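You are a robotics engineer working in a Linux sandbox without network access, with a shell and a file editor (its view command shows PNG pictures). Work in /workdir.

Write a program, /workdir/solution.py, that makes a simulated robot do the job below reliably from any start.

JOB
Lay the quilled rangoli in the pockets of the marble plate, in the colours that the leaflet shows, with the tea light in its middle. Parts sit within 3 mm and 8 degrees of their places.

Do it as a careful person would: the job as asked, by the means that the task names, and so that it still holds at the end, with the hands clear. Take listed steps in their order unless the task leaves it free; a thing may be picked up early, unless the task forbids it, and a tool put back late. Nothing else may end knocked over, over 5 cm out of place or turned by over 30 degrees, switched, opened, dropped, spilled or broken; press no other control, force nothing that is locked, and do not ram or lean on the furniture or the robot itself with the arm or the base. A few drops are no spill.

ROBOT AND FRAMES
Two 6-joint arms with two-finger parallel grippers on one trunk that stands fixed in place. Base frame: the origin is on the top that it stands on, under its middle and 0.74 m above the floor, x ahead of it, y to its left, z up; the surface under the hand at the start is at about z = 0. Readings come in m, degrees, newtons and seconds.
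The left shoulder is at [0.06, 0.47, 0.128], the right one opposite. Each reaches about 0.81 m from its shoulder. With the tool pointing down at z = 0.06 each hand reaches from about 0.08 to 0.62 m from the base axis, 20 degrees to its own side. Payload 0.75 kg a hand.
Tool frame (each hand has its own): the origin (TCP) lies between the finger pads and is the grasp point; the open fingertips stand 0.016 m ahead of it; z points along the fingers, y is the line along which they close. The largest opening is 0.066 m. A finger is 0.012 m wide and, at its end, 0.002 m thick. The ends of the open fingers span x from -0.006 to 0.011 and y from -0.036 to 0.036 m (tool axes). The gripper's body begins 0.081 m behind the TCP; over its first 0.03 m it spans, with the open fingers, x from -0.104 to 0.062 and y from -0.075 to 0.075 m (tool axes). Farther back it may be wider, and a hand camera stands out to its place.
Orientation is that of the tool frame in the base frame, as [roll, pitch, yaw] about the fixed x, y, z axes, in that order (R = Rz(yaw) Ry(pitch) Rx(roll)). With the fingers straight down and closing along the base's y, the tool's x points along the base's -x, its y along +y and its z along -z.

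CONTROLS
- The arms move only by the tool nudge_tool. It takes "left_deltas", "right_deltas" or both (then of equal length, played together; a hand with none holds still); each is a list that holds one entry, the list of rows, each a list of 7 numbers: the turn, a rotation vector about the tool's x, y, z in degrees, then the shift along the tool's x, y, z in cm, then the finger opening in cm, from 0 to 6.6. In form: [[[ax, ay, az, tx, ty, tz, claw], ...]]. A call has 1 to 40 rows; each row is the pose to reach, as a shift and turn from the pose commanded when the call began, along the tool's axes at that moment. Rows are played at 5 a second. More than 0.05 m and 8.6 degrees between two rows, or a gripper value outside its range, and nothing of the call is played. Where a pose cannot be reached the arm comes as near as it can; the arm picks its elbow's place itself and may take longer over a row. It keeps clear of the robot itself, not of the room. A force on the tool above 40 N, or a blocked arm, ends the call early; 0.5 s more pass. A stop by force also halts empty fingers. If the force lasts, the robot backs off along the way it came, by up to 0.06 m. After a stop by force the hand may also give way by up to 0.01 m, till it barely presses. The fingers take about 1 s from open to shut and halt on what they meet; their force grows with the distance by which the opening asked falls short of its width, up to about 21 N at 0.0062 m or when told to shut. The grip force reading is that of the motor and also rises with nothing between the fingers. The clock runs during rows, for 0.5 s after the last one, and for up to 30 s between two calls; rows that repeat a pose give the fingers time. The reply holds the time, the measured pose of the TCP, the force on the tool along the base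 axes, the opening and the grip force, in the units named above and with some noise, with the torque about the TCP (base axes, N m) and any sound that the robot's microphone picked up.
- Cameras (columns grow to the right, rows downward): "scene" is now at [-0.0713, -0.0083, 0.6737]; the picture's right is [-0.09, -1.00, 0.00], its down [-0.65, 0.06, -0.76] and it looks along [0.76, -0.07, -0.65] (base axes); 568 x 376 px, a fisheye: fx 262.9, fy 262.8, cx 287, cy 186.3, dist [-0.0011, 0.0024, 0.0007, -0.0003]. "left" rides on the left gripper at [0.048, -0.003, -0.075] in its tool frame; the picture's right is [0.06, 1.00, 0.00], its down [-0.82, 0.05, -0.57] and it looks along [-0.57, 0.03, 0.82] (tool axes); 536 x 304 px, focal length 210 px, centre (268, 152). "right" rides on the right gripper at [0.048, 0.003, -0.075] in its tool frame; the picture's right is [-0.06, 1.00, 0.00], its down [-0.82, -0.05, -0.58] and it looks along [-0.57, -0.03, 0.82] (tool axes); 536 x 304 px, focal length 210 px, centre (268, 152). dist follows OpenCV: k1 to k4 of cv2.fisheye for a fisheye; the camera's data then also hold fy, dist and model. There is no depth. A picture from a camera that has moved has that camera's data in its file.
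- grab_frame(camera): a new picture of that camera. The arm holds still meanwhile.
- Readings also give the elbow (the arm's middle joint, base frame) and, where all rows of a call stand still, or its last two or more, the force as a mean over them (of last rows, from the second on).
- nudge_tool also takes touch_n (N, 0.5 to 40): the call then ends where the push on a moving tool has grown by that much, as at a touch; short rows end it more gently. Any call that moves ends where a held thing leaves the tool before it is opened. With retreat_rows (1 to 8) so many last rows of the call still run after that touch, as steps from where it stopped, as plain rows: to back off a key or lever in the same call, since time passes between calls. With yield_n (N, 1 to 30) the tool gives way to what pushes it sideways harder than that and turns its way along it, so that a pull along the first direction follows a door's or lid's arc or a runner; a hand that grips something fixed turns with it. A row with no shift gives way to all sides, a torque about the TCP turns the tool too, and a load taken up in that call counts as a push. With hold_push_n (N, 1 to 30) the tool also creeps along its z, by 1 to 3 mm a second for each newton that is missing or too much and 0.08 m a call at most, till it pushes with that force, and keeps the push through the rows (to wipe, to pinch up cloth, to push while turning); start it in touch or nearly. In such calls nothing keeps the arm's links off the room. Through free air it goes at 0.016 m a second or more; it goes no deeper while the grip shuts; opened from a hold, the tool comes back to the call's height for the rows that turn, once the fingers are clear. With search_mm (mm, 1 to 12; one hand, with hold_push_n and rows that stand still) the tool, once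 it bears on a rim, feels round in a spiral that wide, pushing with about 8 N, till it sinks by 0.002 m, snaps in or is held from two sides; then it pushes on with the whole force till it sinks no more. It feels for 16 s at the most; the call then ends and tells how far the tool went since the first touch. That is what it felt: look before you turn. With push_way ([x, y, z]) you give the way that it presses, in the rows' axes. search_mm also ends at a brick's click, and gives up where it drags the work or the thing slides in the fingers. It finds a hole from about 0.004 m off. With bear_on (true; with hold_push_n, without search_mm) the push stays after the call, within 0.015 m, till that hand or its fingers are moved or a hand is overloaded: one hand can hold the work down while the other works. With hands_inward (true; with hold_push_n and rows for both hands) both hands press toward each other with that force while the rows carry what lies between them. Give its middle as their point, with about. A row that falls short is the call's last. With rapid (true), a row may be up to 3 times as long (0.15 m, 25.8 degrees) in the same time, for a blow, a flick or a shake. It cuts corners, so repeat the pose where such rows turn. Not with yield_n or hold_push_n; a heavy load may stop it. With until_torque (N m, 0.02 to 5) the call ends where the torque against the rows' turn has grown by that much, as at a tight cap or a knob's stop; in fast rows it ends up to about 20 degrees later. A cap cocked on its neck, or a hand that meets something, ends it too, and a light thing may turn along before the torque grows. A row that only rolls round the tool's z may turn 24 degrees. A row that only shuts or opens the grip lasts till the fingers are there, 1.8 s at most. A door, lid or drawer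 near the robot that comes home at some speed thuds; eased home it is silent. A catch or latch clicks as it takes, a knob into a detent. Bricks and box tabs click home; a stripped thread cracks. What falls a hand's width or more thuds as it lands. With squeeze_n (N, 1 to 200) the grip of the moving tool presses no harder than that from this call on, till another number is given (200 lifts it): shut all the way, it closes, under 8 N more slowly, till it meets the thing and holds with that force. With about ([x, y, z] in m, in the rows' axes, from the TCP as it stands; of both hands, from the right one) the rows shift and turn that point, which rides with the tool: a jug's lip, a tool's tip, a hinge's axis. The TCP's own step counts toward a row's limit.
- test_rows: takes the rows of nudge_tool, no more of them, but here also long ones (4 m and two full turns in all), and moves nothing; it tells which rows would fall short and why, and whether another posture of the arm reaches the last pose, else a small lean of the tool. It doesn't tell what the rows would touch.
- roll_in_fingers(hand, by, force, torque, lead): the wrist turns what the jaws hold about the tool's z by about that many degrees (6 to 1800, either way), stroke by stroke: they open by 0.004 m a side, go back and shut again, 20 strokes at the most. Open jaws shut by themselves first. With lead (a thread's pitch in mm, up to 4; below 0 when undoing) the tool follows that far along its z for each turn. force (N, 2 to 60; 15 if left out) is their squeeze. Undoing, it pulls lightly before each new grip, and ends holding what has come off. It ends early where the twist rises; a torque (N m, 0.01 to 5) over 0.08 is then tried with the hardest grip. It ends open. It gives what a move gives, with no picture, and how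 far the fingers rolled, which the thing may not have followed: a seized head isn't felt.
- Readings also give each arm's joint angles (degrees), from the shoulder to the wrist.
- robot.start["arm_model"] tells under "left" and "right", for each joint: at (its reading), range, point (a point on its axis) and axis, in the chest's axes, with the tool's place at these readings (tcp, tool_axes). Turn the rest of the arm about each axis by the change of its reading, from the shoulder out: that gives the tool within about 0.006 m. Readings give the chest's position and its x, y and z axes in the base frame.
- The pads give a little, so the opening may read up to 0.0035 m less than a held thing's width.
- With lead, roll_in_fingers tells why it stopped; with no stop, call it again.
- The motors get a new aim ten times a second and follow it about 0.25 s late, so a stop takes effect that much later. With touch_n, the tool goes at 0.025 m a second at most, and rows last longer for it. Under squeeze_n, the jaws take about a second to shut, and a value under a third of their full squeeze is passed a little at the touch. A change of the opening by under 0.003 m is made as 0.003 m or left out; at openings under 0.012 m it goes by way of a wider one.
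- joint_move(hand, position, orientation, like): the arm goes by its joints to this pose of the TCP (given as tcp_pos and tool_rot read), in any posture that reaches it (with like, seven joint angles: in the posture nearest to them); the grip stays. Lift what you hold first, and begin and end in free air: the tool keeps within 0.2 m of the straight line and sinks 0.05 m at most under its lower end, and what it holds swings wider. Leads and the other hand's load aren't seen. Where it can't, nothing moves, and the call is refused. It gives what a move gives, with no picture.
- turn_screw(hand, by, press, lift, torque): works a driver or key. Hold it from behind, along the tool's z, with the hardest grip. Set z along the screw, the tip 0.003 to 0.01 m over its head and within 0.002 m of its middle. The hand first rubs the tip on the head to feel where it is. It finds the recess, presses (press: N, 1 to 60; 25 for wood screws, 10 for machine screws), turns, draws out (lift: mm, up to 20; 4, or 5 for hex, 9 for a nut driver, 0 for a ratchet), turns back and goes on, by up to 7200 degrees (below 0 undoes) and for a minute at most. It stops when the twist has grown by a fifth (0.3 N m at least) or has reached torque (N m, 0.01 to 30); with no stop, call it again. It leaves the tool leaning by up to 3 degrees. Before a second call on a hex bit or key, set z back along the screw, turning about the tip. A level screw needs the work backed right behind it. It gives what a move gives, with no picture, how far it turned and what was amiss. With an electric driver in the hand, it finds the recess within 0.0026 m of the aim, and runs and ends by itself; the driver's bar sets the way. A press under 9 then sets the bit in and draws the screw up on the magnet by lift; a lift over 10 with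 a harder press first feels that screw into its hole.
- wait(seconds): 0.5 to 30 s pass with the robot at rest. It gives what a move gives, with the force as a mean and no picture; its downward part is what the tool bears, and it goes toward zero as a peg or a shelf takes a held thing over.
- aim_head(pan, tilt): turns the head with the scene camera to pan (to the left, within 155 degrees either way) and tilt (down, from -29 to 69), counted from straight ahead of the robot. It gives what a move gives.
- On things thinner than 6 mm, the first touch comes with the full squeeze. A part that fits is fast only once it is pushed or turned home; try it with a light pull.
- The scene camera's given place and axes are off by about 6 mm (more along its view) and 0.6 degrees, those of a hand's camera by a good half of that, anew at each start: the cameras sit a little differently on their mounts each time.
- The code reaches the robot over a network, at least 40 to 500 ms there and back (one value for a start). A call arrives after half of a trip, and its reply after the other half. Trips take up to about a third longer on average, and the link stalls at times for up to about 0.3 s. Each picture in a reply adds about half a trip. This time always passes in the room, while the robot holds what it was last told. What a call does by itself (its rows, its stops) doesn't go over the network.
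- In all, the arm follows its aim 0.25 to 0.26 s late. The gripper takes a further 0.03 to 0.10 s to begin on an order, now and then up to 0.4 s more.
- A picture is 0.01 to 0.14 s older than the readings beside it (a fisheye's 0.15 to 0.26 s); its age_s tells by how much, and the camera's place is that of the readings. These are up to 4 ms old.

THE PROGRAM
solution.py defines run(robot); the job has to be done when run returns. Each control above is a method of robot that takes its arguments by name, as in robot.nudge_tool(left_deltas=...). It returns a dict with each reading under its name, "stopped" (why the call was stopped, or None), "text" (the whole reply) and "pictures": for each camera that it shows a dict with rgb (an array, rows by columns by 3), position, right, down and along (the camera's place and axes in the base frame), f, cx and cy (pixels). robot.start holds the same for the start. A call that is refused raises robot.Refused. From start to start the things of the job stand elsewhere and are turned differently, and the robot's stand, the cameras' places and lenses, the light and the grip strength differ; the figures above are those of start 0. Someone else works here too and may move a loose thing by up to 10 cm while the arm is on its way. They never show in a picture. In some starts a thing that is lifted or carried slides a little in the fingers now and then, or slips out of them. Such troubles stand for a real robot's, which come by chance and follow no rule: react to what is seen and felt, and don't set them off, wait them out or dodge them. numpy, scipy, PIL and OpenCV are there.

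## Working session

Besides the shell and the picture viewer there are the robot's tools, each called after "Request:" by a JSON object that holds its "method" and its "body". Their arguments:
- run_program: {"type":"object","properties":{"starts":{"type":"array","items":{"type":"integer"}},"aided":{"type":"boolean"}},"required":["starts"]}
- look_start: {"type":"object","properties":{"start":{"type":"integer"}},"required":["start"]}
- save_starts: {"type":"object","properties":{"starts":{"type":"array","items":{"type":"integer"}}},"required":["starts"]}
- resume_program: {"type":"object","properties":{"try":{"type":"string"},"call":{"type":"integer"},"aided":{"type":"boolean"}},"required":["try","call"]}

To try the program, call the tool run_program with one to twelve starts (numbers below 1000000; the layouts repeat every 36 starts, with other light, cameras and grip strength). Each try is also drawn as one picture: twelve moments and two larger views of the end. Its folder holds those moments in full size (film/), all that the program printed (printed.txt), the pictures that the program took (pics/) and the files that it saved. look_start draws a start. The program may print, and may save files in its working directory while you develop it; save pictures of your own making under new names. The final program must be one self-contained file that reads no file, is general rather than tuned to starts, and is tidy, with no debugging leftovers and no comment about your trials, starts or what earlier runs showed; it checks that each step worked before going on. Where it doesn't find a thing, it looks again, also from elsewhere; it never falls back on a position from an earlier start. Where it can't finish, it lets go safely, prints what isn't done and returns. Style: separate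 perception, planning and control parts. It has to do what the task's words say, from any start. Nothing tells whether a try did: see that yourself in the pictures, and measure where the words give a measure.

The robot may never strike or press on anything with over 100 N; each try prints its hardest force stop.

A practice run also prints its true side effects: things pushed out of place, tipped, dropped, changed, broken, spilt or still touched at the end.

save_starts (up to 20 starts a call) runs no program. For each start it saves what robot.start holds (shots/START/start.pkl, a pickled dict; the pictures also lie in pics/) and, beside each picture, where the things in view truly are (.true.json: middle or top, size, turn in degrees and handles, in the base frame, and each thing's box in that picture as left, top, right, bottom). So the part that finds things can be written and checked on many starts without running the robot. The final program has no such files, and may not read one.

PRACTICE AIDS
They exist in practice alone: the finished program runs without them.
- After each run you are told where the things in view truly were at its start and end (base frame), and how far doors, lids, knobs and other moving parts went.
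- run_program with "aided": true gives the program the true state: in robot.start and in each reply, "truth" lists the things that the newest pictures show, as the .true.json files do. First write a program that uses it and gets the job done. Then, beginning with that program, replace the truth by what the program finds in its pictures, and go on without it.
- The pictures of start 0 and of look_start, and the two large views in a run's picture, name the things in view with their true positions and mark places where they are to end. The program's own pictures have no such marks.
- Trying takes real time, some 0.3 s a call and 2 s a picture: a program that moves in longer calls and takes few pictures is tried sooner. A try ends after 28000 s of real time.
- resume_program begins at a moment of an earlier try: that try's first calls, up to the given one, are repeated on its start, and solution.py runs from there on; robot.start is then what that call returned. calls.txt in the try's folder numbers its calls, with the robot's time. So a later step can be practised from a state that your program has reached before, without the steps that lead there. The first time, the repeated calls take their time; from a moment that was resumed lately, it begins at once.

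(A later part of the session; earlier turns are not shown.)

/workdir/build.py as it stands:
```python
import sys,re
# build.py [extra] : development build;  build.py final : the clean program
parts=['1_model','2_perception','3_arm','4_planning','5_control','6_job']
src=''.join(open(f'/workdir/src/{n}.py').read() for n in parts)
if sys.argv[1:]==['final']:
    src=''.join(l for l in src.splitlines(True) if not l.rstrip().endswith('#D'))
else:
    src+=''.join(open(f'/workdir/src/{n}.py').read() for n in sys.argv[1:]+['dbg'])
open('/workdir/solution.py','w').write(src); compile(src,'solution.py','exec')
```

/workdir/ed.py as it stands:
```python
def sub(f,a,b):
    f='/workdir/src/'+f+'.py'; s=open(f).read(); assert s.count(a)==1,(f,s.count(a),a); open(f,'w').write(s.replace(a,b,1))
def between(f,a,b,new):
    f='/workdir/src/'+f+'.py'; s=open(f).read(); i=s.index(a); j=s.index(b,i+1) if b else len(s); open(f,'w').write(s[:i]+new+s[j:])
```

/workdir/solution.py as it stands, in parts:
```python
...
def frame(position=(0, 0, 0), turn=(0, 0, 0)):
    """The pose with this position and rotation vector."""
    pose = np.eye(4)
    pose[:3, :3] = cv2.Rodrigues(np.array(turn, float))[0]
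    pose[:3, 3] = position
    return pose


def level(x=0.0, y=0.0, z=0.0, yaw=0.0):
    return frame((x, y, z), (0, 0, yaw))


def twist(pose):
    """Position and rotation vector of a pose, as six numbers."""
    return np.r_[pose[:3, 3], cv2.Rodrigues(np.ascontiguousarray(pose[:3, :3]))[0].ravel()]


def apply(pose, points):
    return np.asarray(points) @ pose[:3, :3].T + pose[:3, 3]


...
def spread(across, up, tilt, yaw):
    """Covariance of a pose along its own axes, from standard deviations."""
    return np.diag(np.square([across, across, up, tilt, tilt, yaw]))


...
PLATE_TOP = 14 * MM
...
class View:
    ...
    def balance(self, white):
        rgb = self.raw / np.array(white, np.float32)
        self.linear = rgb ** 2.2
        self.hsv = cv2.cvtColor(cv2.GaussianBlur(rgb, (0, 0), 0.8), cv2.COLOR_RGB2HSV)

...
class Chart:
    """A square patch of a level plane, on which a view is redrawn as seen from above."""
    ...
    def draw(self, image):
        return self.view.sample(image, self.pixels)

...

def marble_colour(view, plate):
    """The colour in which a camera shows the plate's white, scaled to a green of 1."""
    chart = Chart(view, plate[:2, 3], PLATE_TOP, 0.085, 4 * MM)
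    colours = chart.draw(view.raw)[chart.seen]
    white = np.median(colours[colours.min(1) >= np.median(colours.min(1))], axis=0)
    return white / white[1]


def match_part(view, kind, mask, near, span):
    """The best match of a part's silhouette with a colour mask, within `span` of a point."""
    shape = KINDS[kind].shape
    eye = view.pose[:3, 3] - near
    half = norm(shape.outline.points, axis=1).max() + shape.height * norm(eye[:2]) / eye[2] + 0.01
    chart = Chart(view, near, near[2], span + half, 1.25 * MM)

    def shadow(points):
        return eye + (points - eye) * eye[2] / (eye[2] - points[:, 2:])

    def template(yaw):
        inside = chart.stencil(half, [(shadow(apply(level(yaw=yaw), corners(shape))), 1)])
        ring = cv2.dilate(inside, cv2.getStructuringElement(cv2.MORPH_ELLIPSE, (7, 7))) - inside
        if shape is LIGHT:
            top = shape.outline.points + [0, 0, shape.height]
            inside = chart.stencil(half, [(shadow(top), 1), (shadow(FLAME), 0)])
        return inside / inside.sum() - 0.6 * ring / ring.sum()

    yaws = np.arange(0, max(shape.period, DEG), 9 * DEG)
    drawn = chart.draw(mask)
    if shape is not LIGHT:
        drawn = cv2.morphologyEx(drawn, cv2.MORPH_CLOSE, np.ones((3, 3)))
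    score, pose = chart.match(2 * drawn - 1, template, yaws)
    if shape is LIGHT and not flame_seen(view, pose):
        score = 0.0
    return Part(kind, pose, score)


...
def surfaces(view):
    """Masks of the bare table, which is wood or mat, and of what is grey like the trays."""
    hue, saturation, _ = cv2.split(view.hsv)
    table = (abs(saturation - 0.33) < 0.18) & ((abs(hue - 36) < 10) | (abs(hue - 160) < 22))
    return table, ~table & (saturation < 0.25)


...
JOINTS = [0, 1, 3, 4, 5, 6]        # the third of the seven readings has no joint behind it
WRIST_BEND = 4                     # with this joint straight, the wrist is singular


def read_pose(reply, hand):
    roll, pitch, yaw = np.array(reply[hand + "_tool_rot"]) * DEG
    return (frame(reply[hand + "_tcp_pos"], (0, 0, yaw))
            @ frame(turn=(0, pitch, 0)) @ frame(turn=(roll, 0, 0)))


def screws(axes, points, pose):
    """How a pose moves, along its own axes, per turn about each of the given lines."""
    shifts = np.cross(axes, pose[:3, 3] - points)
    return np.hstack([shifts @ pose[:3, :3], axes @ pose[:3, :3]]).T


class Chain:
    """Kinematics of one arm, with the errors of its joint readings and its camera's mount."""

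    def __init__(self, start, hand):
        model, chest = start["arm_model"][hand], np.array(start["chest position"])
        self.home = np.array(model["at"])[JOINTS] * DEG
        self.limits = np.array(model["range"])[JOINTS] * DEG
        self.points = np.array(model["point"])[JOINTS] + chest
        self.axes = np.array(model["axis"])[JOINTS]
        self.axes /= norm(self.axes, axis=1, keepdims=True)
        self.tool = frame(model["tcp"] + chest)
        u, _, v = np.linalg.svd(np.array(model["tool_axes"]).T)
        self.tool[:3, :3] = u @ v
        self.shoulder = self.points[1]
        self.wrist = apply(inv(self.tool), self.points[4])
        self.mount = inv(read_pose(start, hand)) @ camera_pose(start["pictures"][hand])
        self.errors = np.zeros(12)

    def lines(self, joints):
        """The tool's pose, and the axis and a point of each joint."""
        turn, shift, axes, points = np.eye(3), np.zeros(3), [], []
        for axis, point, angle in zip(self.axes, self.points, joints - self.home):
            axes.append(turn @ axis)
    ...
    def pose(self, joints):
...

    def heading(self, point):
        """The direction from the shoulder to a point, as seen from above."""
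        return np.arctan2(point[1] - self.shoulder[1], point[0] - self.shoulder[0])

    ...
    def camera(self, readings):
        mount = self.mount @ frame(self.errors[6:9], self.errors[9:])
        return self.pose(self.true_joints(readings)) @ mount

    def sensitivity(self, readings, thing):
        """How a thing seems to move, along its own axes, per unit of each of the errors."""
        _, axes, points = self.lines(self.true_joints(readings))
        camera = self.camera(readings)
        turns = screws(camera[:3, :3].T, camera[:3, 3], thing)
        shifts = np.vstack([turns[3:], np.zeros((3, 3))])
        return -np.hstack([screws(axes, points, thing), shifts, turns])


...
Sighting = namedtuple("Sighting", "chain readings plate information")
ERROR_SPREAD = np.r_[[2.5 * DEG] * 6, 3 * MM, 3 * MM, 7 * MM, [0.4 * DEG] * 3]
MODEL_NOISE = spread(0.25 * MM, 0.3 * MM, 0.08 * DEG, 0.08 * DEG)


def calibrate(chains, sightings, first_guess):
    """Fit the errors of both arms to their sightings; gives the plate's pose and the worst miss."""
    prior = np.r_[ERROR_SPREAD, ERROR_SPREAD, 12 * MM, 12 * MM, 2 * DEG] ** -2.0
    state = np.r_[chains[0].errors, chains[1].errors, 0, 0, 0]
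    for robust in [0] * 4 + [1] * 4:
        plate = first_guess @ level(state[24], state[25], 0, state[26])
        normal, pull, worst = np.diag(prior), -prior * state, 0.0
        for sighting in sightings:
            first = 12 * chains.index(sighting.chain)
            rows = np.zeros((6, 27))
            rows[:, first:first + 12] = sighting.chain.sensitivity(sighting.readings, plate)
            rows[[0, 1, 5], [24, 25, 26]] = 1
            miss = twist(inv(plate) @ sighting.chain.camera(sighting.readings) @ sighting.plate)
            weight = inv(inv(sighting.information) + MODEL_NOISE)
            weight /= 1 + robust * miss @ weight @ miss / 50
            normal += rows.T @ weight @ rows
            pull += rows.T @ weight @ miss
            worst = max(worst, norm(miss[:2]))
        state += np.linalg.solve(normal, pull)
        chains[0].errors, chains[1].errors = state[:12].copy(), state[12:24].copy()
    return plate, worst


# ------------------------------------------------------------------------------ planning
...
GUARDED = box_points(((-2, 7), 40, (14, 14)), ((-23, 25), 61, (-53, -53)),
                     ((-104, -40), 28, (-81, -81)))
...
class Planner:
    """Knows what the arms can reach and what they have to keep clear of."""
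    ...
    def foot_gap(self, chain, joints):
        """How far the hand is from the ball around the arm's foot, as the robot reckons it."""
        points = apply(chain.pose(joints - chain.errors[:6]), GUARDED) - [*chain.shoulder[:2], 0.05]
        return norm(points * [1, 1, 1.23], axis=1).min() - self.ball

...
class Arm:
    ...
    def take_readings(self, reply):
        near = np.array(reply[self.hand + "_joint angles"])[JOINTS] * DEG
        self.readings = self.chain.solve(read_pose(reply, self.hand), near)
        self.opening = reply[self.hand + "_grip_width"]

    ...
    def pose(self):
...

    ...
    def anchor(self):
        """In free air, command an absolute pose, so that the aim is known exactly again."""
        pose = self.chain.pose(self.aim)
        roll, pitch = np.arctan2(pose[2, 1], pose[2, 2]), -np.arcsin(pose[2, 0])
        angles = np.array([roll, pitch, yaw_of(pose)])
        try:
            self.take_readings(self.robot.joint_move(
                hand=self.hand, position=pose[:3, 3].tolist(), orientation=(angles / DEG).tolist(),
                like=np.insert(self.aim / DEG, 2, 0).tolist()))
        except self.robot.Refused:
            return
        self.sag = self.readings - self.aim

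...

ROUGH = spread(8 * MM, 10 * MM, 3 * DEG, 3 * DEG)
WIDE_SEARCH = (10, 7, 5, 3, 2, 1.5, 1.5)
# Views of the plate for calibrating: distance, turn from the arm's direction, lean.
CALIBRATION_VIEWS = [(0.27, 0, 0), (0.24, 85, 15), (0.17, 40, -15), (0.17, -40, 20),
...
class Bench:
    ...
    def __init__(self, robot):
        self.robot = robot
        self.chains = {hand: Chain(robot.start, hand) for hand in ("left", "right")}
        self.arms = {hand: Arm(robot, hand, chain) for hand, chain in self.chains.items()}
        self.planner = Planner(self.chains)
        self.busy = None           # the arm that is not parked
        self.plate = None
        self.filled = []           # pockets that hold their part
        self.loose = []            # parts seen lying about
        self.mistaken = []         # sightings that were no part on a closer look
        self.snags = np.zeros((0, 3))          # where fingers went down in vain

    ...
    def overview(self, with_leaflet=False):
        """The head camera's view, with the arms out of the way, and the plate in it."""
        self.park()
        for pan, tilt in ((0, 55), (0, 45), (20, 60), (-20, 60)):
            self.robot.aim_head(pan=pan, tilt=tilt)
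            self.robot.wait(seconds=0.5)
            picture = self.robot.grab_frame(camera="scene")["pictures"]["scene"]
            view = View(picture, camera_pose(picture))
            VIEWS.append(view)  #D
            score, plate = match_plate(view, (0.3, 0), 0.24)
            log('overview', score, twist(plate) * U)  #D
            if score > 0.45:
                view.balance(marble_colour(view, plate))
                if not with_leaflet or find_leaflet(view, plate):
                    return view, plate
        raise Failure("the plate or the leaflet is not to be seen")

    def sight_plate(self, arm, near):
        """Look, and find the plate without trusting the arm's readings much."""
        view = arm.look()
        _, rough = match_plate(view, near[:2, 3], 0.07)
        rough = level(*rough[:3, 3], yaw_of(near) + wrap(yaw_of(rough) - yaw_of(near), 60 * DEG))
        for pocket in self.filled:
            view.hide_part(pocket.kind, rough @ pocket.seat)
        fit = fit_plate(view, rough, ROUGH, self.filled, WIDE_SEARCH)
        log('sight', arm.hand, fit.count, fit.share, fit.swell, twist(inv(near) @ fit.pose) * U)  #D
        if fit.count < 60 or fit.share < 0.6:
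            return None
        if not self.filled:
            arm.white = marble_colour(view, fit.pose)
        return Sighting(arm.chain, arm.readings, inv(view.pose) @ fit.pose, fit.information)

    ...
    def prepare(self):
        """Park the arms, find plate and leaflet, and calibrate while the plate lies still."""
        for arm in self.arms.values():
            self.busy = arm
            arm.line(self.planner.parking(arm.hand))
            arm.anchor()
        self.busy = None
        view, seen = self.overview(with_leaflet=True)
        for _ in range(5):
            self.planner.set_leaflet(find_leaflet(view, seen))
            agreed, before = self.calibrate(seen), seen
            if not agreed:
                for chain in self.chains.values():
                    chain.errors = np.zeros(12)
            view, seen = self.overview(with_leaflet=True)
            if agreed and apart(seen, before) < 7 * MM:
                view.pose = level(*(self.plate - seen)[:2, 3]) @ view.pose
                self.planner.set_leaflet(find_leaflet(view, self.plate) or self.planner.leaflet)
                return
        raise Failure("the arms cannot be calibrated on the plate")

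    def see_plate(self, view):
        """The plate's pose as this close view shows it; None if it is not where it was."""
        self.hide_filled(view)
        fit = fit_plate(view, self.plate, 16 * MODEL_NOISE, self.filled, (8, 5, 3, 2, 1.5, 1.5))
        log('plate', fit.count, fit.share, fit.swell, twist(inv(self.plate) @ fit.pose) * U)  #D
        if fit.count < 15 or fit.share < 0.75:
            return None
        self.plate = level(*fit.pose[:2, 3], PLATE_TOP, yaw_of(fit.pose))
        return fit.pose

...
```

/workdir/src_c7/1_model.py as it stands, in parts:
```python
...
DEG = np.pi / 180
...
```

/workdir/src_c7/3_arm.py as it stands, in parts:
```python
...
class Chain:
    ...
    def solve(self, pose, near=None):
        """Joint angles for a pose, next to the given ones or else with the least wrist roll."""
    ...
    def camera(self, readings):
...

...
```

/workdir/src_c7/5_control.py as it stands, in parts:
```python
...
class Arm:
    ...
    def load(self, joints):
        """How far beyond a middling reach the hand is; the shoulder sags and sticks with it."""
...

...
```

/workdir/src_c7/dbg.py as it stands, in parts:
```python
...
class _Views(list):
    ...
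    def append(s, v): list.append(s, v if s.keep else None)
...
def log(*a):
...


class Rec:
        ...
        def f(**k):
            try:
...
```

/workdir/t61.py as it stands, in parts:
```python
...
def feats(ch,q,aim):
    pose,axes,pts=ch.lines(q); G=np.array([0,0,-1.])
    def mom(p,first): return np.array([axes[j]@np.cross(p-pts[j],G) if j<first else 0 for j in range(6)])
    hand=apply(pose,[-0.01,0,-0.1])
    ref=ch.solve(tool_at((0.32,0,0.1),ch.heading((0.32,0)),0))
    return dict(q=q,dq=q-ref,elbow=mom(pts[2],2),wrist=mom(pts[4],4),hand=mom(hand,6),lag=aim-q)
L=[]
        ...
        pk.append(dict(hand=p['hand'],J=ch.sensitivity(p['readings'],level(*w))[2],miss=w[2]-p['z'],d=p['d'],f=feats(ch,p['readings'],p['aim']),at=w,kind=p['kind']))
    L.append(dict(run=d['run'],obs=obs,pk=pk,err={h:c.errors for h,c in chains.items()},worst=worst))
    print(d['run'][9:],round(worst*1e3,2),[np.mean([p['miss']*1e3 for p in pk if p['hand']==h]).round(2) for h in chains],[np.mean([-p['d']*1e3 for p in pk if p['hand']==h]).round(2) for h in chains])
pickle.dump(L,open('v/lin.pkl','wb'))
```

```bash
cd /workdir && cat > t62.py <<'EOF'
import pickle,sys,numpy as np
from numpy.linalg import inv,norm,slogdet
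from scipy.optimize import minimize
np.set_printoptions(precision=2,suppress=True,linewidth=220)
MM=1e-3;DEG=np.pi/180
L=pickle.load(open('v/lin.pkl','rb'))
SP=np.r_[[2.5*DEG]*6,3*MM,3*MM,7*MM,[0.4*DEG]*3]
def col(J,f,term):
    k,j=term
    if k=='gain': x=f['dq'][j]
    elif k=='sq': x=f['dq'][j]**2
    elif k=='sin': x=np.sin(f['q'][j])
    elif k=='cos': x=np.cos(f['q'][j])
    elif k=='sin2': x=np.sin(2*f['q'][j])
    elif k=='cos2': x=np.cos(2*f['q'][j])
    elif k=='hand': x=f['hand'][j]/0.3
    elif k=='wrist': x=f['wrist'][j]/0.3
    elif k=='elbow': x=f['elbow'][j]/0.3
    elif k=='lag': x=f['lag'][j]/DEG
    elif k=='sgn': x=np.sign(f['lag'][j])
    return J[...,j]*x*DEG
def design(d,terms):
    n=12+len(terms); A=[];y=[];I=[]
    def row(o):
        J=o['J']; R=np.zeros(J.shape[:-1]+(2*n+3,)); k=n*(o['hand']=='right')
        R[...,k:k+12]=J
        for i,t in enumerate(terms): R[...,k+12+i]=col(J,o['f'],t)
        return R,J@d['err'][o['hand']]
    for o in d['obs']:
        if not o['cal']: continue
        R,b=row(o); R[[0,1,5],[2*n,2*n+1,2*n+2]]=1
        A.append(R); y.append(o['miss']+b); I.append(inv(o['info']))
    B=[];z=[]
    for p in d['pk']:
        R,b=row(p); B.append(R); z.append(p['miss']+b)
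    return np.array(A),np.array(y),np.array(I),np.array(B),np.array(z)
def score(Ds,sd,noise=(0.25,0.3,0.08,0.08),sp=SP,mean=None,full=False):
    N=np.diag(np.square([noise[0]*MM,noise[0]*MM,noise[1]*MM,noise[2]*DEG,noise[2]*DEG,noise[3]*DEG]))
    pr=np.r_[sp,sd,sp,sd,12*MM,12*MM,2*DEG]; ev=0;E=[];X=[];W_=[]
    for A,y,I,B,z in Ds:
        W=inv(I+N); H=np.einsum('kij,kil,klm->jm',A,W,A,optimize=True)+np.diag(pr**-2.); b=np.einsum('kij,kil,kl->j',A,W,y,optimize=True)
        x=np.linalg.solve(H,b); r=y-A@x
        ev+=-0.5*(np.einsum('ki,kij,kj',r,W,r)+(x/pr)@(x/pr)+slogdet(H)[1]+2*np.log(pr).sum()-slogdet(W)[1].sum())
        E.append(z-B@x); X.append(x); W_.append(norm(r[:,:2],axis=1).max())
    e=np.concatenate(E)*1e3
    return (ev,np.sqrt((e**2).mean()),np.array(X),E,np.array(W_)) if full else (ev,np.sqrt((e**2).mean()))
if __name__=='__main__':
    base=score([design(d,[]) for d in L],[]); print('base',base)
    for k in('gain','sq','sin','cos','hand','wrist','elbow','lag','sgn'):
        for j in range(6):
            Ds=[design(d,[(k,j)]) for d in L]
            if abs(Ds[0][0][:,:,12]).max()<1e-9: continue
            best=max((score(Ds,[s])+(s,) for s in(0.03,0.1,0.3,1,3)))
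            X=score(Ds,[best[2]],full=True)[2][:,[12,25]]
            if best[0]-base[0]>5: print(k,j,'dev %.0f rms %.2f sd %.2f'%(best[0]-base[0],best[1],best[2]),'mean %.2f sd %.2f'%(X.mean(),X.std()),'corrLR %.2f'%np.corrcoef(X.T)[0,1])
EOF
python3 t62.py
```

```text
base (np.float64(9407.991616836194), np.float64(0.898297646084318))
gain 0 dev 8 rms 0.83 sd 0.30 mean 0.03 sd 0.20 corrLR -0.20
gain 1 dev 34 rms 0.93 sd 0.10 mean 0.01 sd 0.08 corrLR 0.74
gain 2 dev 58 rms 0.96 sd 0.10 mean 0.00 sd 0.08 corrLR 0.92
gain 3 dev 15 rms 0.81 sd 0.30 mean -0.03 sd 0.19 corrLR 0.36
gain 4 dev 15 rms 0.89 sd 0.10 mean 0.01 sd 0.08 corrLR 0.53
sq 1 dev 28 rms 0.90 sd 0.10 mean -0.01 sd 0.08 corrLR 0.82
sq 2 dev 33 rms 0.96 sd 0.10 mean 0.01 sd 0.06 corrLR 0.72
sq 3 dev 18 rms 0.88 sd 1.00 mean 0.08 sd 0.74 corrLR 0.56
sq 4 dev 20 rms 0.91 sd 0.30 mean -0.01 sd 0.27 corrLR -0.42
sin 0 dev 7 rms 0.86 sd 0.30 mean 0.04 sd 0.21 corrLR -0.34
sin 1 dev 34 rms 0.92 sd 0.10 mean 0.01 sd 0.08 corrLR 0.77
sin 2 dev 27 rms 0.90 sd 0.30 mean -0.04 sd 0.21 corrLR 0.63
sin 3 dev 15 rms 0.82 sd 0.30 mean -0.03 sd 0.19 corrLR 0.36
sin 4 dev 24 rms 0.92 sd 1.00 mean 0.00 sd 0.79 corrLR -0.35
cos 0 dev 11 rms 0.83 sd 0.30 mean -0.04 sd 0.22 corrLR -0.15
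cos 1 dev 22 rms 0.94 sd 0.30 mean -0.02 sd 0.21 corrLR 0.58
cos 2 dev 59 rms 0.96 sd 0.10 mean -0.00 sd 0.08 corrLR 0.91
cos 3 dev 6 rms 0.89 sd 1.00 mean -0.08 sd 0.68 corrLR 0.52
cos 4 dev 15 rms 0.89 sd 0.10 mean -0.01 sd 0.08 corrLR 0.54
hand 1 dev 31 rms 0.95 sd 0.10 mean 0.00 sd 0.08 corrLR 0.76
hand 3 dev 27 rms 0.80 sd 1.00 mean 0.08 sd 0.70 corrLR 0.22
wrist 1 dev 34 rms 0.95 sd 0.10 mean 0.01 sd 0.08 corrLR 0.76
elbow 1 dev 34 rms 0.92 sd 0.10 mean 0.01 sd 0.09 corrLR 0.78
lag 2 dev 12 rms 0.90 sd 0.03 mean -0.01 sd 0.02 corrLR 0.78
lag 3 dev 6 rms 0.88 sd 0.10 mean 0.00 sd 0.07 corrLR 0.09
sgn 2 dev 16 rms 0.88 sd 0.03 mean -0.00 sd 0.02 corrLR -0.04
sgn 4 dev 8 rms 0.89 sd 0.03 mean 0.00 sd 0.02 corrLR 0.54
```

```bash
cd /workdir && python3 - <<'EOF'
s=open('t61.py').read()
s=s.replace("return dict(q=q,","return dict(pose=pose,axes=axes,pts=pts,cam=ch.camera(q),q=q,")
s=s.replace("L.append(dict(run=d['run'],","L.append(dict(plate=plate,run=d['run'],")
s=s.replace("    print(d['run'][9:]","    0 and print(d['run'][9:]")
open('t61.py','w').write(s)
EOF
python3 t61.py; cat > t63.py <<'EOF'
from t62 import *
import t62
def extra(d,o,term,pick):
    # apparent motion (6) of the thing per unit of the term, sign immaterial but consistent
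    k,j=term; f=o['f']; P=d['plate']; R=np.eye(3) if pick else P[:3,:3]; at=o['at'] if pick else P[:3,3]
    v=np.zeros(6)
    if k=='shift': v[:3]=np.eye(3)[j]@R*MM
    elif k=='tilt': a=np.eye(3)[j]; v[:3]=np.cross(a,at-P[:3,3])@R*DEG; v[3:]=a@R*DEG
    elif k=='btilt': a=np.eye(3)[j]; v[:3]=np.cross(a,at-f['pts'][0])@R*DEG; v[3:]=a@R*DEG
    elif k=='link': a=f['pts'][j+1]-f['pts'][j]; a=a/norm(a); v[:3]=a@R*MM
    elif k=='focal': z=f['cam'][:3,2]; v[:3]=z*((at-f['cam'][:3,3])@z)@R*0.01
    elif k=='skew':
        a=np.cross(f['axes'][j],f['axes'][j+1]); 
        if norm(a)<0.1: a=f['pts'][j+1]-f['pts'][j]
        a=a/norm(a); v[:3]=np.cross(a,at-f['pts'][j+1])@R*DEG; v[3:]=a@R*DEG
    else: return col(o['J'],f,term)
    return v[2] if pick else v
def design2(d,own,shared):
    n=12+len(own); m=2*n+3+len(shared); A=[];y=[];I=[];B=[];z=[]
    def row(o,pick):
        J=o['J']; R=np.zeros(J.shape[:-1]+(m,)); k=n*(o['hand']=='right'); R[...,k:k+12]=J
        for i,t in enumerate(own): R[...,k+12+i]=extra(d,o,t,pick)
        for i,t in enumerate(shared): R[...,2*n+3+i]=extra(d,o,t,pick)
        return R,J@d['err'][o['hand']]
    for o in d['obs']:
        if o['cal']:
            R,b=row(o,False); R[[0,1,5],[2*n,2*n+1,2*n+2]]=1; A.append(R); y.append(o['miss']+b); I.append(inv(o['info']))
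    for p in d['pk']:
        R,b=row(p,True); B.append(R); z.append(p['miss']+b)
    return np.array(A),np.array(y),np.array(I),np.array(B),np.array(z)
def score2(Ds,sd,ssd,noise=(0.25,0.3,0.08,0.08),sp=SP):
    N=np.diag(np.square([noise[0]*MM,noise[0]*MM,noise[1]*MM,noise[2]*DEG,noise[2]*DEG,noise[3]*DEG]))
    pr=np.r_[sp,sd,sp,sd,12*MM,12*MM,2*DEG,ssd]; ev=0;E=[];X=[];W_=[]
    for A,y,I,B,z in Ds:
        W=inv(I+N); WA=W@A; H=A.reshape(-1,len(pr)).T@WA.reshape(-1,len(pr))+np.diag(pr**-2.); b=WA.reshape(-1,len(pr)).T@y.ravel()
        x=np.linalg.solve(H,b); r=y-A@x
        ev+=-0.5*(np.einsum('ki,kij,kj',r,W,r)+(x/pr)@(x/pr)+slogdet(H)[1]+2*np.log(pr).sum()-slogdet(W)[1].sum())
        E.append(z-B@x); X.append(x); W_.append(norm(r[:,:2],axis=1).max())
    e=np.concatenate(E)*1e3
    return ev,np.sqrt((e**2).mean()),np.array(X),E,np.array(W_)
if __name__=='__main__':
    base=score2([design2(d,[],[]) for d in L],[],[])[:2]; print(base)
    T=[('shift',j) for j in range(3)]+[('tilt',j) for j in range(2)]+[('btilt',j) for j in range(2)]+[('link',j) for j in (1,2,3,4)]+[('focal',0)]+[('skew',j) for j in range(5)]
    for t in T:
        for sh in(0,1):
            Ds=[design2(d,[] if sh else [t],[t] if sh else []) for d in L]
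            best=max((score2(Ds,[] if sh else [s],[s] if sh else [])+(s,) for s in(0.03,0.1,0.3,1,3,10)),key=lambda r:r[0])
            X=best[2][:,-1:] if sh else best[2][:,[12,25]]
            if best[0]-base[0]>5: print(t,'shared' if sh else 'own','dev %.0f rms %.2f sd %.2f'%(best[0]-base[0],best[1],best[-1]),'mean %.2f sd %.2f'%(X.mean(),X.std()))
EOF
python3 t63.py
```

```text
(np.float64(9407.991616836194), np.float64(0.8982976460843176))
('shift', 1) own dev 188 rms 0.93 sd 3.00 mean -0.00 sd 1.37
('shift', 2) own dev 10 rms 0.83 sd 1.00 mean 0.04 sd 0.76
('shift', 2) shared dev 11 rms 0.83 sd 1.00 mean 0.05 sd 0.83
('tilt', 0) own dev 254 rms 0.68 sd 0.30 mean 0.03 sd 0.29
('tilt', 0) shared dev 26 rms 0.78 sd 0.10 mean 0.02 sd 0.11
('tilt', 1) own dev 267 rms 0.55 sd 0.30 mean -0.00 sd 0.31
('tilt', 1) shared dev 210 rms 0.67 sd 0.30 mean -0.00 sd 0.27
('btilt', 0) own dev 329 rms 1.02 sd 1.00 mean 0.06 sd 0.60
('btilt', 0) shared dev 54 rms 0.83 sd 0.30 mean 0.06 sd 0.26
('btilt', 1) own dev 361 rms 0.44 sd 0.30 mean -0.00 sd 0.37
('btilt', 1) shared dev 297 rms 0.58 sd 0.30 mean -0.00 sd 0.33
('link', 1) own dev 26 rms 0.85 sd 1.00 mean -0.05 sd 0.59
('link', 1) shared dev 42 rms 0.84 sd 1.00 mean -0.05 sd 0.61
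('link', 2) own dev 107 rms 1.22 sd 1.00 mean 0.03 sd 0.91
('link', 2) shared dev 119 rms 1.26 sd 1.00 mean 0.03 sd 0.95
('link', 3) own dev 107 rms 1.22 sd 1.00 mean 0.03 sd 0.91
('link', 3) shared dev 118 rms 1.26 sd 1.00 mean 0.03 sd 0.95
('link', 4) own dev 14 rms 0.90 sd 3.00 mean -0.72 sd 2.38
('link', 4) shared dev 21 rms 0.91 sd 10.00 mean -1.87 sd 5.43
('skew', 0) own dev 249 rms 0.86 sd 0.30 mean -0.00 sd 0.32
('skew', 0) shared dev 206 rms 0.87 sd 0.30 mean -0.00 sd 0.28
('skew', 1) own dev 8 rms 0.89 sd 0.10 mean 0.01 sd 0.07
('skew', 2) own dev 31 rms 0.89 sd 0.10 mean -0.00 sd 0.09
('skew', 2) shared dev 22 rms 0.89 sd 0.10 mean -0.00 sd 0.08
('skew', 3) own dev 5 rms 0.89 sd 0.10 mean 0.00 sd 0.07
('skew', 4) own dev 100 rms 0.88 sd 0.30 mean 0.01 sd 0.29
('skew', 4) shared dev 79 rms 0.89 sd 0.30 mean 0.01 sd 0.26
```

```bash
cd /workdir && cat > t64.py <<'EOF'
from t63 import *
T=[('shift',j) for j in range(3)]+[('tilt',j) for j in range(2)]+[('btilt',j) for j in range(2)]+[('link',j) for j in (1,2,4)]+[('focal',0)]+[('skew',j) for j in range(5)]
T+=[(k,j) for k in('gain','hand','sgn','lag') for j in range(6) if (k,j)!=('hand',0)]
own,sd,sh,ssd=[('btilt',0),('btilt',1)],[0.5,0.5],[],[]
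noise=(0.25,0.3,0.08,0.08)
for it in range(5):
    Ds=[design2(d,own,sh) for d in L]
    r=minimize(lambda p:-score2(Ds,sd,ssd,np.exp(p))[0],np.log(noise),method='Nelder-Mead',options=dict(maxfev=80,xatol=0.05,fatol=0.5)); noise=np.exp(r.x)
    base=score2(Ds,sd,ssd,noise); print('model',own,sh,'ev %.0f rms %.2f'%base[:2],'noise',noise,'worst',base[4].max()*1e3)
    n=12+len(own)
    if it==0: print(base[2][:,[12,13,n+12,n+13]].T)
    res=[]
    for t in T:
        for s_ in(0,1):
            if t in (sh if s_ else own): continue
            Ds=[design2(d,own+[t]*(1-s_),sh+[t]*s_) for d in L]
            b=max((score2(Ds,sd+[s]*(1-s_),ssd+[s]*s_,noise)[:2]+(s,) for s in(0.03,0.1,0.3,1,3)))
            res.append((b[0]-base[0],b[1],b[2],t,s_))
    res.sort(reverse=True)
    for r in res[:5]: print('   %.0f rms %.2f sd %.2f'%r[:3],r[3:])
    _,_,s,t,s_=res[0]
    if s_: sh=sh+[t]; ssd=ssd+[s]
    else: own=own+[t]; sd=sd+[s]
EOF
export OMP_NUM_THREADS=1 OPENBLAS_NUM_THREADS=1; time python3 t64.py
```

```text
model [('btilt', 0), ('btilt', 1)] [] ev 9962 rms 0.67 noise [0.27 0.17 0.02 0.03] worst 0.93799639136148
[[-0.41  0.18  0.44  0.36 -0.09  0.4  -0.49  0.33  0.31 -0.44 -0.59 -0.06 -0.12  0.21 -0.53  0.02  0.53  0.1   0.33  0.21]
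 [ 0.06 -0.11 -0.24  0.11  0.07 -0.91 -0.42  0.47  0.61  0.16  0.75 -0.15  0.02  0.17 -0.29 -0.56 -0.2  -0.06  0.15 -0.26]
 [ 0.11 -0.21  0.13 -0.18  0.01 -0.23  0.09 -0.34  0.07  0.3   0.53  0.3   0.25 -0.14  0.2  -0.05 -0.03  0.07 -0.03  0.08]
 [ 0.54  0.12  0.37 -0.15 -0.24 -0.46 -0.26  0.18  0.07 -0.35  0.5  -0.32  0.24  0.09 -0.04  0.19 -0.37  0.05  0.13 -0.36]]
   156 rms 0.45 sd 1.00 (('shift', 1), 0)
   91 rms 0.54 sd 1.00 (('link', 2), 1)
   79 rms 0.56 sd 1.00 (('link', 2), 0)
   46 rms 1.01 sd 1.00 (('hand', 3), 1)
   44 rms 1.02 sd 0.30 (('gain', 3), 1)
model [('btilt', 0), ('btilt', 1), ('shift', 1)] [] ev 10178 rms 0.45 noise [0.16 0.12 0.01 0.02] worst 0.8173925753092565
   3 rms 0.45 sd 0.10 (('hand', 2), 1)
   2 rms 0.46 sd 0.30 (('shift', 2), 1)
   2 rms 0.45 sd 0.03 (('skew', 2), 0)
   2 rms 0.46 sd 0.03 (('skew', 0), 1)
   2 rms 0.46 sd 0.03 (('lag', 3), 0)
model [('btilt', 0), ('btilt', 1), ('shift', 1)] [('hand', 2)] ev 10182 rms 0.45 noise [0.17 0.11 0.   0.02] worst 0.8255502682951796
   2 rms 0.46 sd 0.30 (('shift', 2), 1)
   2 rms 0.46 sd 0.03 (('skew', 0), 1)
   2 rms 0.46 sd 0.03 (('lag', 3), 0)
   1 rms 0.46 sd 0.03 (('lag', 3), 1)
   1 rms 0.45 sd 0.03 (('skew', 2), 0)
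model [('btilt', 0), ('btilt', 1), ('shift', 1)] [('hand', 2), ('shift', 2)] ev 10184 rms 0.46 noise [0.16 0.11 0.   0.02] worst 0.8219526705166914
   2 rms 0.46 sd 0.03 (('skew', 0), 1)
   2 rms 0.45 sd 0.03 (('skew', 2), 0)
   2 rms 0.46 sd 0.03 (('lag', 3), 0)
   1 rms 0.46 sd 0.03 (('lag', 3), 1)
   1 rms 0.45 sd 0.03 (('skew', 3), 0)
model [('btilt', 0), ('btilt', 1), ('shift', 1)] [('hand', 2), ('shift', 2), ('skew', 0)] ev 10186 rms 0.46 noise [0.16 0.11 0.   0.02] worst 0.8226035087223978
   2 rms 0.46 sd 0.03 (('skew', 2), 0)
   2 rms 0.47 sd 0.03 (('lag', 3), 0)
   1 rms 0.47 sd 0.03 (('lag', 3), 1)
   1 rms 0.46 sd 0.03 (('skew', 3), 0)
   1 rms 0.46 sd 0.03 (('gain', 4), 1)
real	1m5.270s
user	1m5.167s
sys	0m0.089s
```

```bash
cd /workdir && cat > t65.py <<'EOF'
from t63 import *
own=[('btilt',0),('btilt',1),('shift',0),('shift',1),('shift',2)]
Ds=[design2(d,own,[]) for d in L]
def un(p):
    e=np.exp(p); sp=np.r_[e[:6]*DEG,e[6]*MM,e[6]*MM,e[7]*MM,[e[8]*DEG]*3]
    return sp,[e[9],e[9],e[10],e[10],e[11]],e[12:16]
def f(p):
    sp,sd,noise=un(p); return -score2(Ds,sd,[],noise,sp)[0]
p0=np.log([1,0.5,0.5,2,2,2,2,4,0.2,0.4,1.5,0.5,0.16,0.12,0.01,0.02])
r=minimize(f,p0,method='L-BFGS-B',options=dict(maxiter=40,eps=1e-3))
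print(np.exp(r.x),-r.fun); sp,sd,noise=un(r.x); s=score2(Ds,sd,[],noise,sp); print(s[1],s[4]*1e3)
print(s[2][:,12:17].T); print(s[2][:,29:34].T)
for d,e in zip(L,s[3]):
    h=np.array([p['hand']=='left' for p in d['pk']]); print(d['run'][9:],'%.2f %.2f | %.2f %.2f'%(e[h].mean()*1e3,e[h].std()*1e3,e[~h].mean()*1e3,e[~h].std()*1e3),end=' ;  ')
print()
for sp_,sd_,n_ in((SP,[.5,.5,2,2,.7],(0.2,0.15,0.025,0.025)),(SP,[.5,.5,2,2,2],(0.2,0.15,0.025,0.025)),(SP,[.5,.5,2,2,.7],(0.25,0.3,0.08,0.08)),(SP,[.5,.5,2,2,.7],(0.2,0.2,0.04,0.04))): print(score2(Ds,sd_,[],n_,sp_)[:2])
EOF
export OMP_NUM_THREADS=1 OPENBLAS_NUM_THREADS=1; time python3 t65.py
```

```text
[0.63 0.23 0.27 1.91 1.41 2.19 2.19 4.25 0.18 0.26 1.55 0.41 0.16 0.12 0.   0.02] 10429.83712037622
0.49629844911560533 [0.42 0.37 0.23 0.44 0.32 0.43 0.26 0.35 0.54 0.39 0.29 0.25 0.39 0.39 0.3  0.25 0.3  0.82 0.27 0.29]
[[-0.28  0.15  0.35  0.1  -0.06  0.36 -0.05  0.06 -0.04 -0.18 -0.43  0.17  0.05  0.08 -0.15  0.22  0.25  0.1   0.08  0.25]
 [ 0.1  -0.1  -0.21  0.07  0.08 -0.74 -0.24  0.38  0.46  0.25  0.71 -0.06  0.06  0.14 -0.15 -0.49 -0.2  -0.05  0.09 -0.22]
 [ 0.35  0.02 -0.27  0.11  0.03 -0.12  0.05 -0.14 -0.42 -0.08 -0.16 -0.42 -0.34  0.5   0.65  0.   -0.15  0.42 -0.44  0.36]
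 [ 0.69 -0.28 -1.1  -1.02  0.02 -2.    1.74 -1.12 -1.03  1.13  1.68  1.17  0.67 -0.45  1.36  0.07 -1.47 -0.05 -1.3  -0.06]
 [ 0.1  -0.1   0.16 -0.08  0.44  0.91  0.35 -0.15 -0.22 -0.1  -0.45  0.2  -0.27  0.07  0.06  0.36 -0.09  0.09  0.08 -0.01]]
[[ 0.18 -0.07  0.31 -0.11 -0.03 -0.09 -0.13 -0.07  0.22  0.08  0.39  0.09  0.23 -0.08  0.04  0.06  0.04  0.1   0.11  0.04]
 [ 0.44  0.09  0.32 -0.15 -0.22 -0.42 -0.19  0.09  0.03 -0.25  0.49 -0.22  0.19  0.08  0.01  0.13 -0.32  0.03  0.13 -0.31]
 [-0.35 -0.03  0.27 -0.12 -0.03  0.11 -0.02  0.12  0.4   0.09  0.16  0.44  0.34 -0.51 -0.63 -0.    0.14 -0.42  0.42 -0.36]
 [-0.68  0.29  1.1   1.02 -0.02  2.   -1.74  1.11  1.03 -1.13 -1.69 -1.17 -0.68  0.46 -1.36 -0.07  1.48  0.05  1.29  0.07]
 [-0.2  -0.28  0.04 -0.01 -0.04  0.33 -0.12 -0.35  0.32  0.04 -0.05  0.09 -0.2  -0.03 -0.    0.01  0.13 -0.31 -0.04  0.05]]
39 0.32 0.35 | -0.44 0.60 ;  47 0.04 0.43 | -0.26 0.15 ;  52 -0.59 0.60 | 0.18 0.38 ;  69 0.19 0.30 | -0.06 0.21 ;  46 0.22 0.33 | -0.28 0.25 ;  49 -0.67 0.52 | -0.05 0.28 ;  51 -0.21 0.22 | -0.35 0.26 ;  53 0.07 0.32 | -0.06 0.06 ;  54 0.25 0.18 | -0.74 0.58 ;  55 0.13 0.22 | 0.05 0.25 ;  56 0.84 0.71 | 0.28 0.36 ;  58 -0.40 0.22 | -0.49 0.36 ;  60 -0.29 0.32 | -0.10 1.00 ;  61 0.07 0.46 | -0.16 0.39 ;  62 0.04 0.19 | -0.02 0.15 ;  63 -0.55 0.26 | 0.17 0.31 ;  64 -0.32 0.33 | -0.07 0.31 ;  65 -0.34 0.11 | 0.02 0.19 ;  67 0.13 0.21 | 0.17 0.37 ;  70 -0.29 0.29 | 0.16 0.29 ;  
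(np.float64(10154.973630325081), np.float64(0.45542747342830064))
(np.float64(10131.220970880291), np.float64(0.46892587027788624))
(np.float64(9859.625054842707), np.float64(0.4696736000158665))
(np.float64(10098.302210584145), np.float64(0.46010641249548595))
real	0m3.956s
user	0m3.851s
sys	0m0.100s
```

```bash
cd /workdir && cat > e70.py <<'EOF'
from ed import *
sub('3_arm','''    """Kinematics of one arm, with the errors of its joint readings and its camera's mount."""''',
'''    """Kinematics of one arm, with the errors of its joints, its camera's mount and its foot."""''')
sub('3_arm','''        self.errors = np.zeros(12)

    def lines(self, joints):
        """The tool's pose, and the axis and a point of each joint."""
        turn, shift, axes, points = np.eye(3), np.zeros(3), [], []
''','''        self.set_errors(0 * ERROR_SPREAD)

    def set_errors(self, errors):
        self.errors, base = errors, frame(self.points[0])
        self.foot = base @ frame(errors[12:15], (*errors[15:], 0)) @ inv(base)

    def lines(self, joints):
        """The tool's pose, and the axis and a point of each joint."""
        turn, shift, axes, points = self.foot[:3, :3], self.foot[:3, 3], [], []
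''')
sub('3_arm','''    def heading(self, point):''','''    def reported(self, readings):
        """The pose that the robot itself takes the tool to have."""
        return inv(self.foot) @ self.pose(readings)

    def heading(self, point):''')
sub('3_arm','''frame(self.errors[6:9], self.errors[9:])''','''frame(self.errors[6:9], self.errors[9:12])''')
sub('3_arm','''        camera = self.camera(readings)
        turns = screws(camera[:3, :3].T, camera[:3, 3], thing)
        shifts = np.vstack([turns[3:], np.zeros((3, 3))])
        return -np.hstack([screws(axes, points, thing), shifts, turns])
''','''        columns = [screws(axes, points, thing)]
        for body in (self.camera(readings), frame(points[0])):
            turns = screws(body[:3, :3].T, body[:3, 3], thing)
            columns += [np.vstack([turns[3:], np.zeros((3, 3))]), turns]
        return -np.hstack(columns)[:, :len(ERROR_SPREAD)]
''')
sub('3_arm','''ERROR_SPREAD = np.r_[[2.5 * DEG] * 6, 3 * MM, 3 * MM, 7 * MM, [0.4 * DEG] * 3]
MODEL_NOISE = spread(0.25 * MM, 0.3 * MM, 0.08 * DEG, 0.08 * DEG)
''','''MODEL_NOISE = spread(0.2 * MM, 0.15 * MM, 0.025 * DEG, 0.025 * DEG)
''')
sub('3_arm','''WRIST_BEND = 4                     # with this joint straight, the wrist is singular
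''','''WRIST_BEND = 4                     # with this joint straight, the wrist is singular
# Likely size of the errors: joint offsets, the camera's shift and turn, the foot's shift and tilt.
ERROR_SPREAD = np.r_[[2.5 * DEG] * 6, 3 * MM, 3 * MM, 7 * MM, [0.4 * DEG] * 3,
                     2 * MM, 2 * MM, 0.7 * MM, [0.5 * DEG] * 2]
''')
between('3_arm','''    prior = np.r_[ERROR_SPREAD, ERROR_SPREAD''',None,'''    prior = np.r_[ERROR_SPREAD, ERROR_SPREAD, 12 * MM, 12 * MM, 2 * DEG] ** -2.0
    state = np.r_[chains[0].errors, chains[1].errors, 0, 0, 0]
    shares = dict(zip(chains, np.arange(len(state) - 3).reshape(2, -1)))
    for robust in [0] * 4 + [1] * 4:
        plate = first_guess @ level(state[-3], state[-2], 0, state[-1])
        normal, pull, worst = np.diag(prior), -prior * state, 0.0
        for chain, readings, seen, information in sightings:
            rows = np.zeros((6, len(state)))
            rows[:, shares[chain]] = chain.sensitivity(readings, plate)
            rows[[0, 1, 5], [-3, -2, -1]] = 1
            miss = twist(inv(plate) @ chain.camera(readings) @ seen)
            weight = inv(inv(information) + MODEL_NOISE)
            weight /= 1 + robust * miss @ weight @ miss / 50
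            normal += rows.T @ weight @ rows
            pull += rows.T @ weight @ miss
            worst = max(worst, norm(miss[:2]))
        state += np.linalg.solve(normal, pull)
        for chain, share in shares.items():
            chain.set_errors(state[share])
    return plate, worst
''')
sub('4_planning','''        points = apply(chain.pose(joints - chain.errors[:6]), GUARDED) - [*chain.shoulder[:2], 0.05]
''','''        tool = chain.reported(joints - chain.errors[:6])
        points = apply(tool, GUARDED) - [*chain.shoulder[:2], 0.05]
''')
sub('5_control','''self.chain.solve(read_pose(reply, self.hand), near)''','''self.chain.solve(self.chain.foot @ read_pose(reply, self.hand), near)''')
sub('5_control','''        pose = self.chain.pose(self.aim)
        roll,''','''        pose = self.chain.reported(self.aim)
        roll,''')
sub('6_job','''                    chain.errors = np.zeros(12)''','''                    chain.set_errors(0 * ERROR_SPREAD)''')
sub('6_job','''self.plate, 16 * MODEL_NOISE, self.filled''','''self.plate, IN_PLACE, self.filled''')
sub('6_job','''ROUGH = spread(8 * MM, 10 * MM, 3 * DEG, 3 * DEG)
''','''ROUGH = spread(8 * MM, 10 * MM, 3 * DEG, 3 * DEG)
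IN_PLACE = spread(1 * MM, 1.2 * MM, 0.32 * DEG, 0.32 * DEG)
''')
# white
between('2_perception','def marble_colour(view, plate):','def match_part(','''def marble_shades(view, plate):
    """Samples of the colours in which a view shows the plate's top."""
    chart = Chart(view, plate[:2, 3], PLATE_TOP, 0.085, 3 * MM)
    return chart.draw(view.raw)[chart.seen]


def white_of(shades):
    """The marble's white, scaled to a green of 1, from bright shades that are not overexposed."""
    bright = shades.min(1) >= 0.75 * np.percentile(shades.min(1), 80)
    shades = shades[bright & (shades.max(1) < 0.96)]
    if len(shades) < 20:
        return np.ones(3)
    shades = shades[shades.min(1) >= np.median(shades.min(1))]
    return np.median(shades / shades[:, 1:2], axis=0)


''')
sub('2_perception','(abs(hue - 36) < 10)','(abs(hue - 37) < 15)')
sub('6_job','view.balance(marble_colour(view, plate))','view.balance(white_of(marble_shades(view, plate)))')
sub('6_job','''        if not self.filled:
            arm.white = marble_colour(view, fit.pose)
''','''        self.shades[arm].append(marble_shades(view, fit.pose))
        arm.white = white_of(np.vstack(self.shades[arm]))
''')
sub('6_job','''        self.planner = Planner(self.chains)
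''','''        self.shades = {arm: [] for arm in self.arms.values()}        # of the marble, per camera
        self.planner = Planner(self.chains)
''')
EOF
cat ed.py; python3 e70.py && python3 build.py && grep -n "marble_colour\|errors\[" solution.py
```

```text
def sub(f,a,b):
    f='/workdir/src/'+f+'.py'; s=open(f).read(); assert s.count(a)==1,(f,s.count(a),a); open(f,'w').write(s.replace(a,b,1))
def between(f,a,b,new):
    f='/workdir/src/'+f+'.py'; s=open(f).read(); i=s.index(a); j=s.index(b,i+1) if b else len(s); open(f,'w').write(s[:i]+new+s[j:])
752:        self.foot = base @ frame(errors[12:15], (*errors[15:], 0)) @ inv(base)
799:        return readings + self.errors[:6]
802:        mount = self.mount @ frame(self.errors[6:9], self.errors[9:12])
986:        tool = chain.reported(joints - chain.errors[:6])
1202:            aims += self.rows_between(aims[-1], goal - self.chain.errors[:6] + lead)
```

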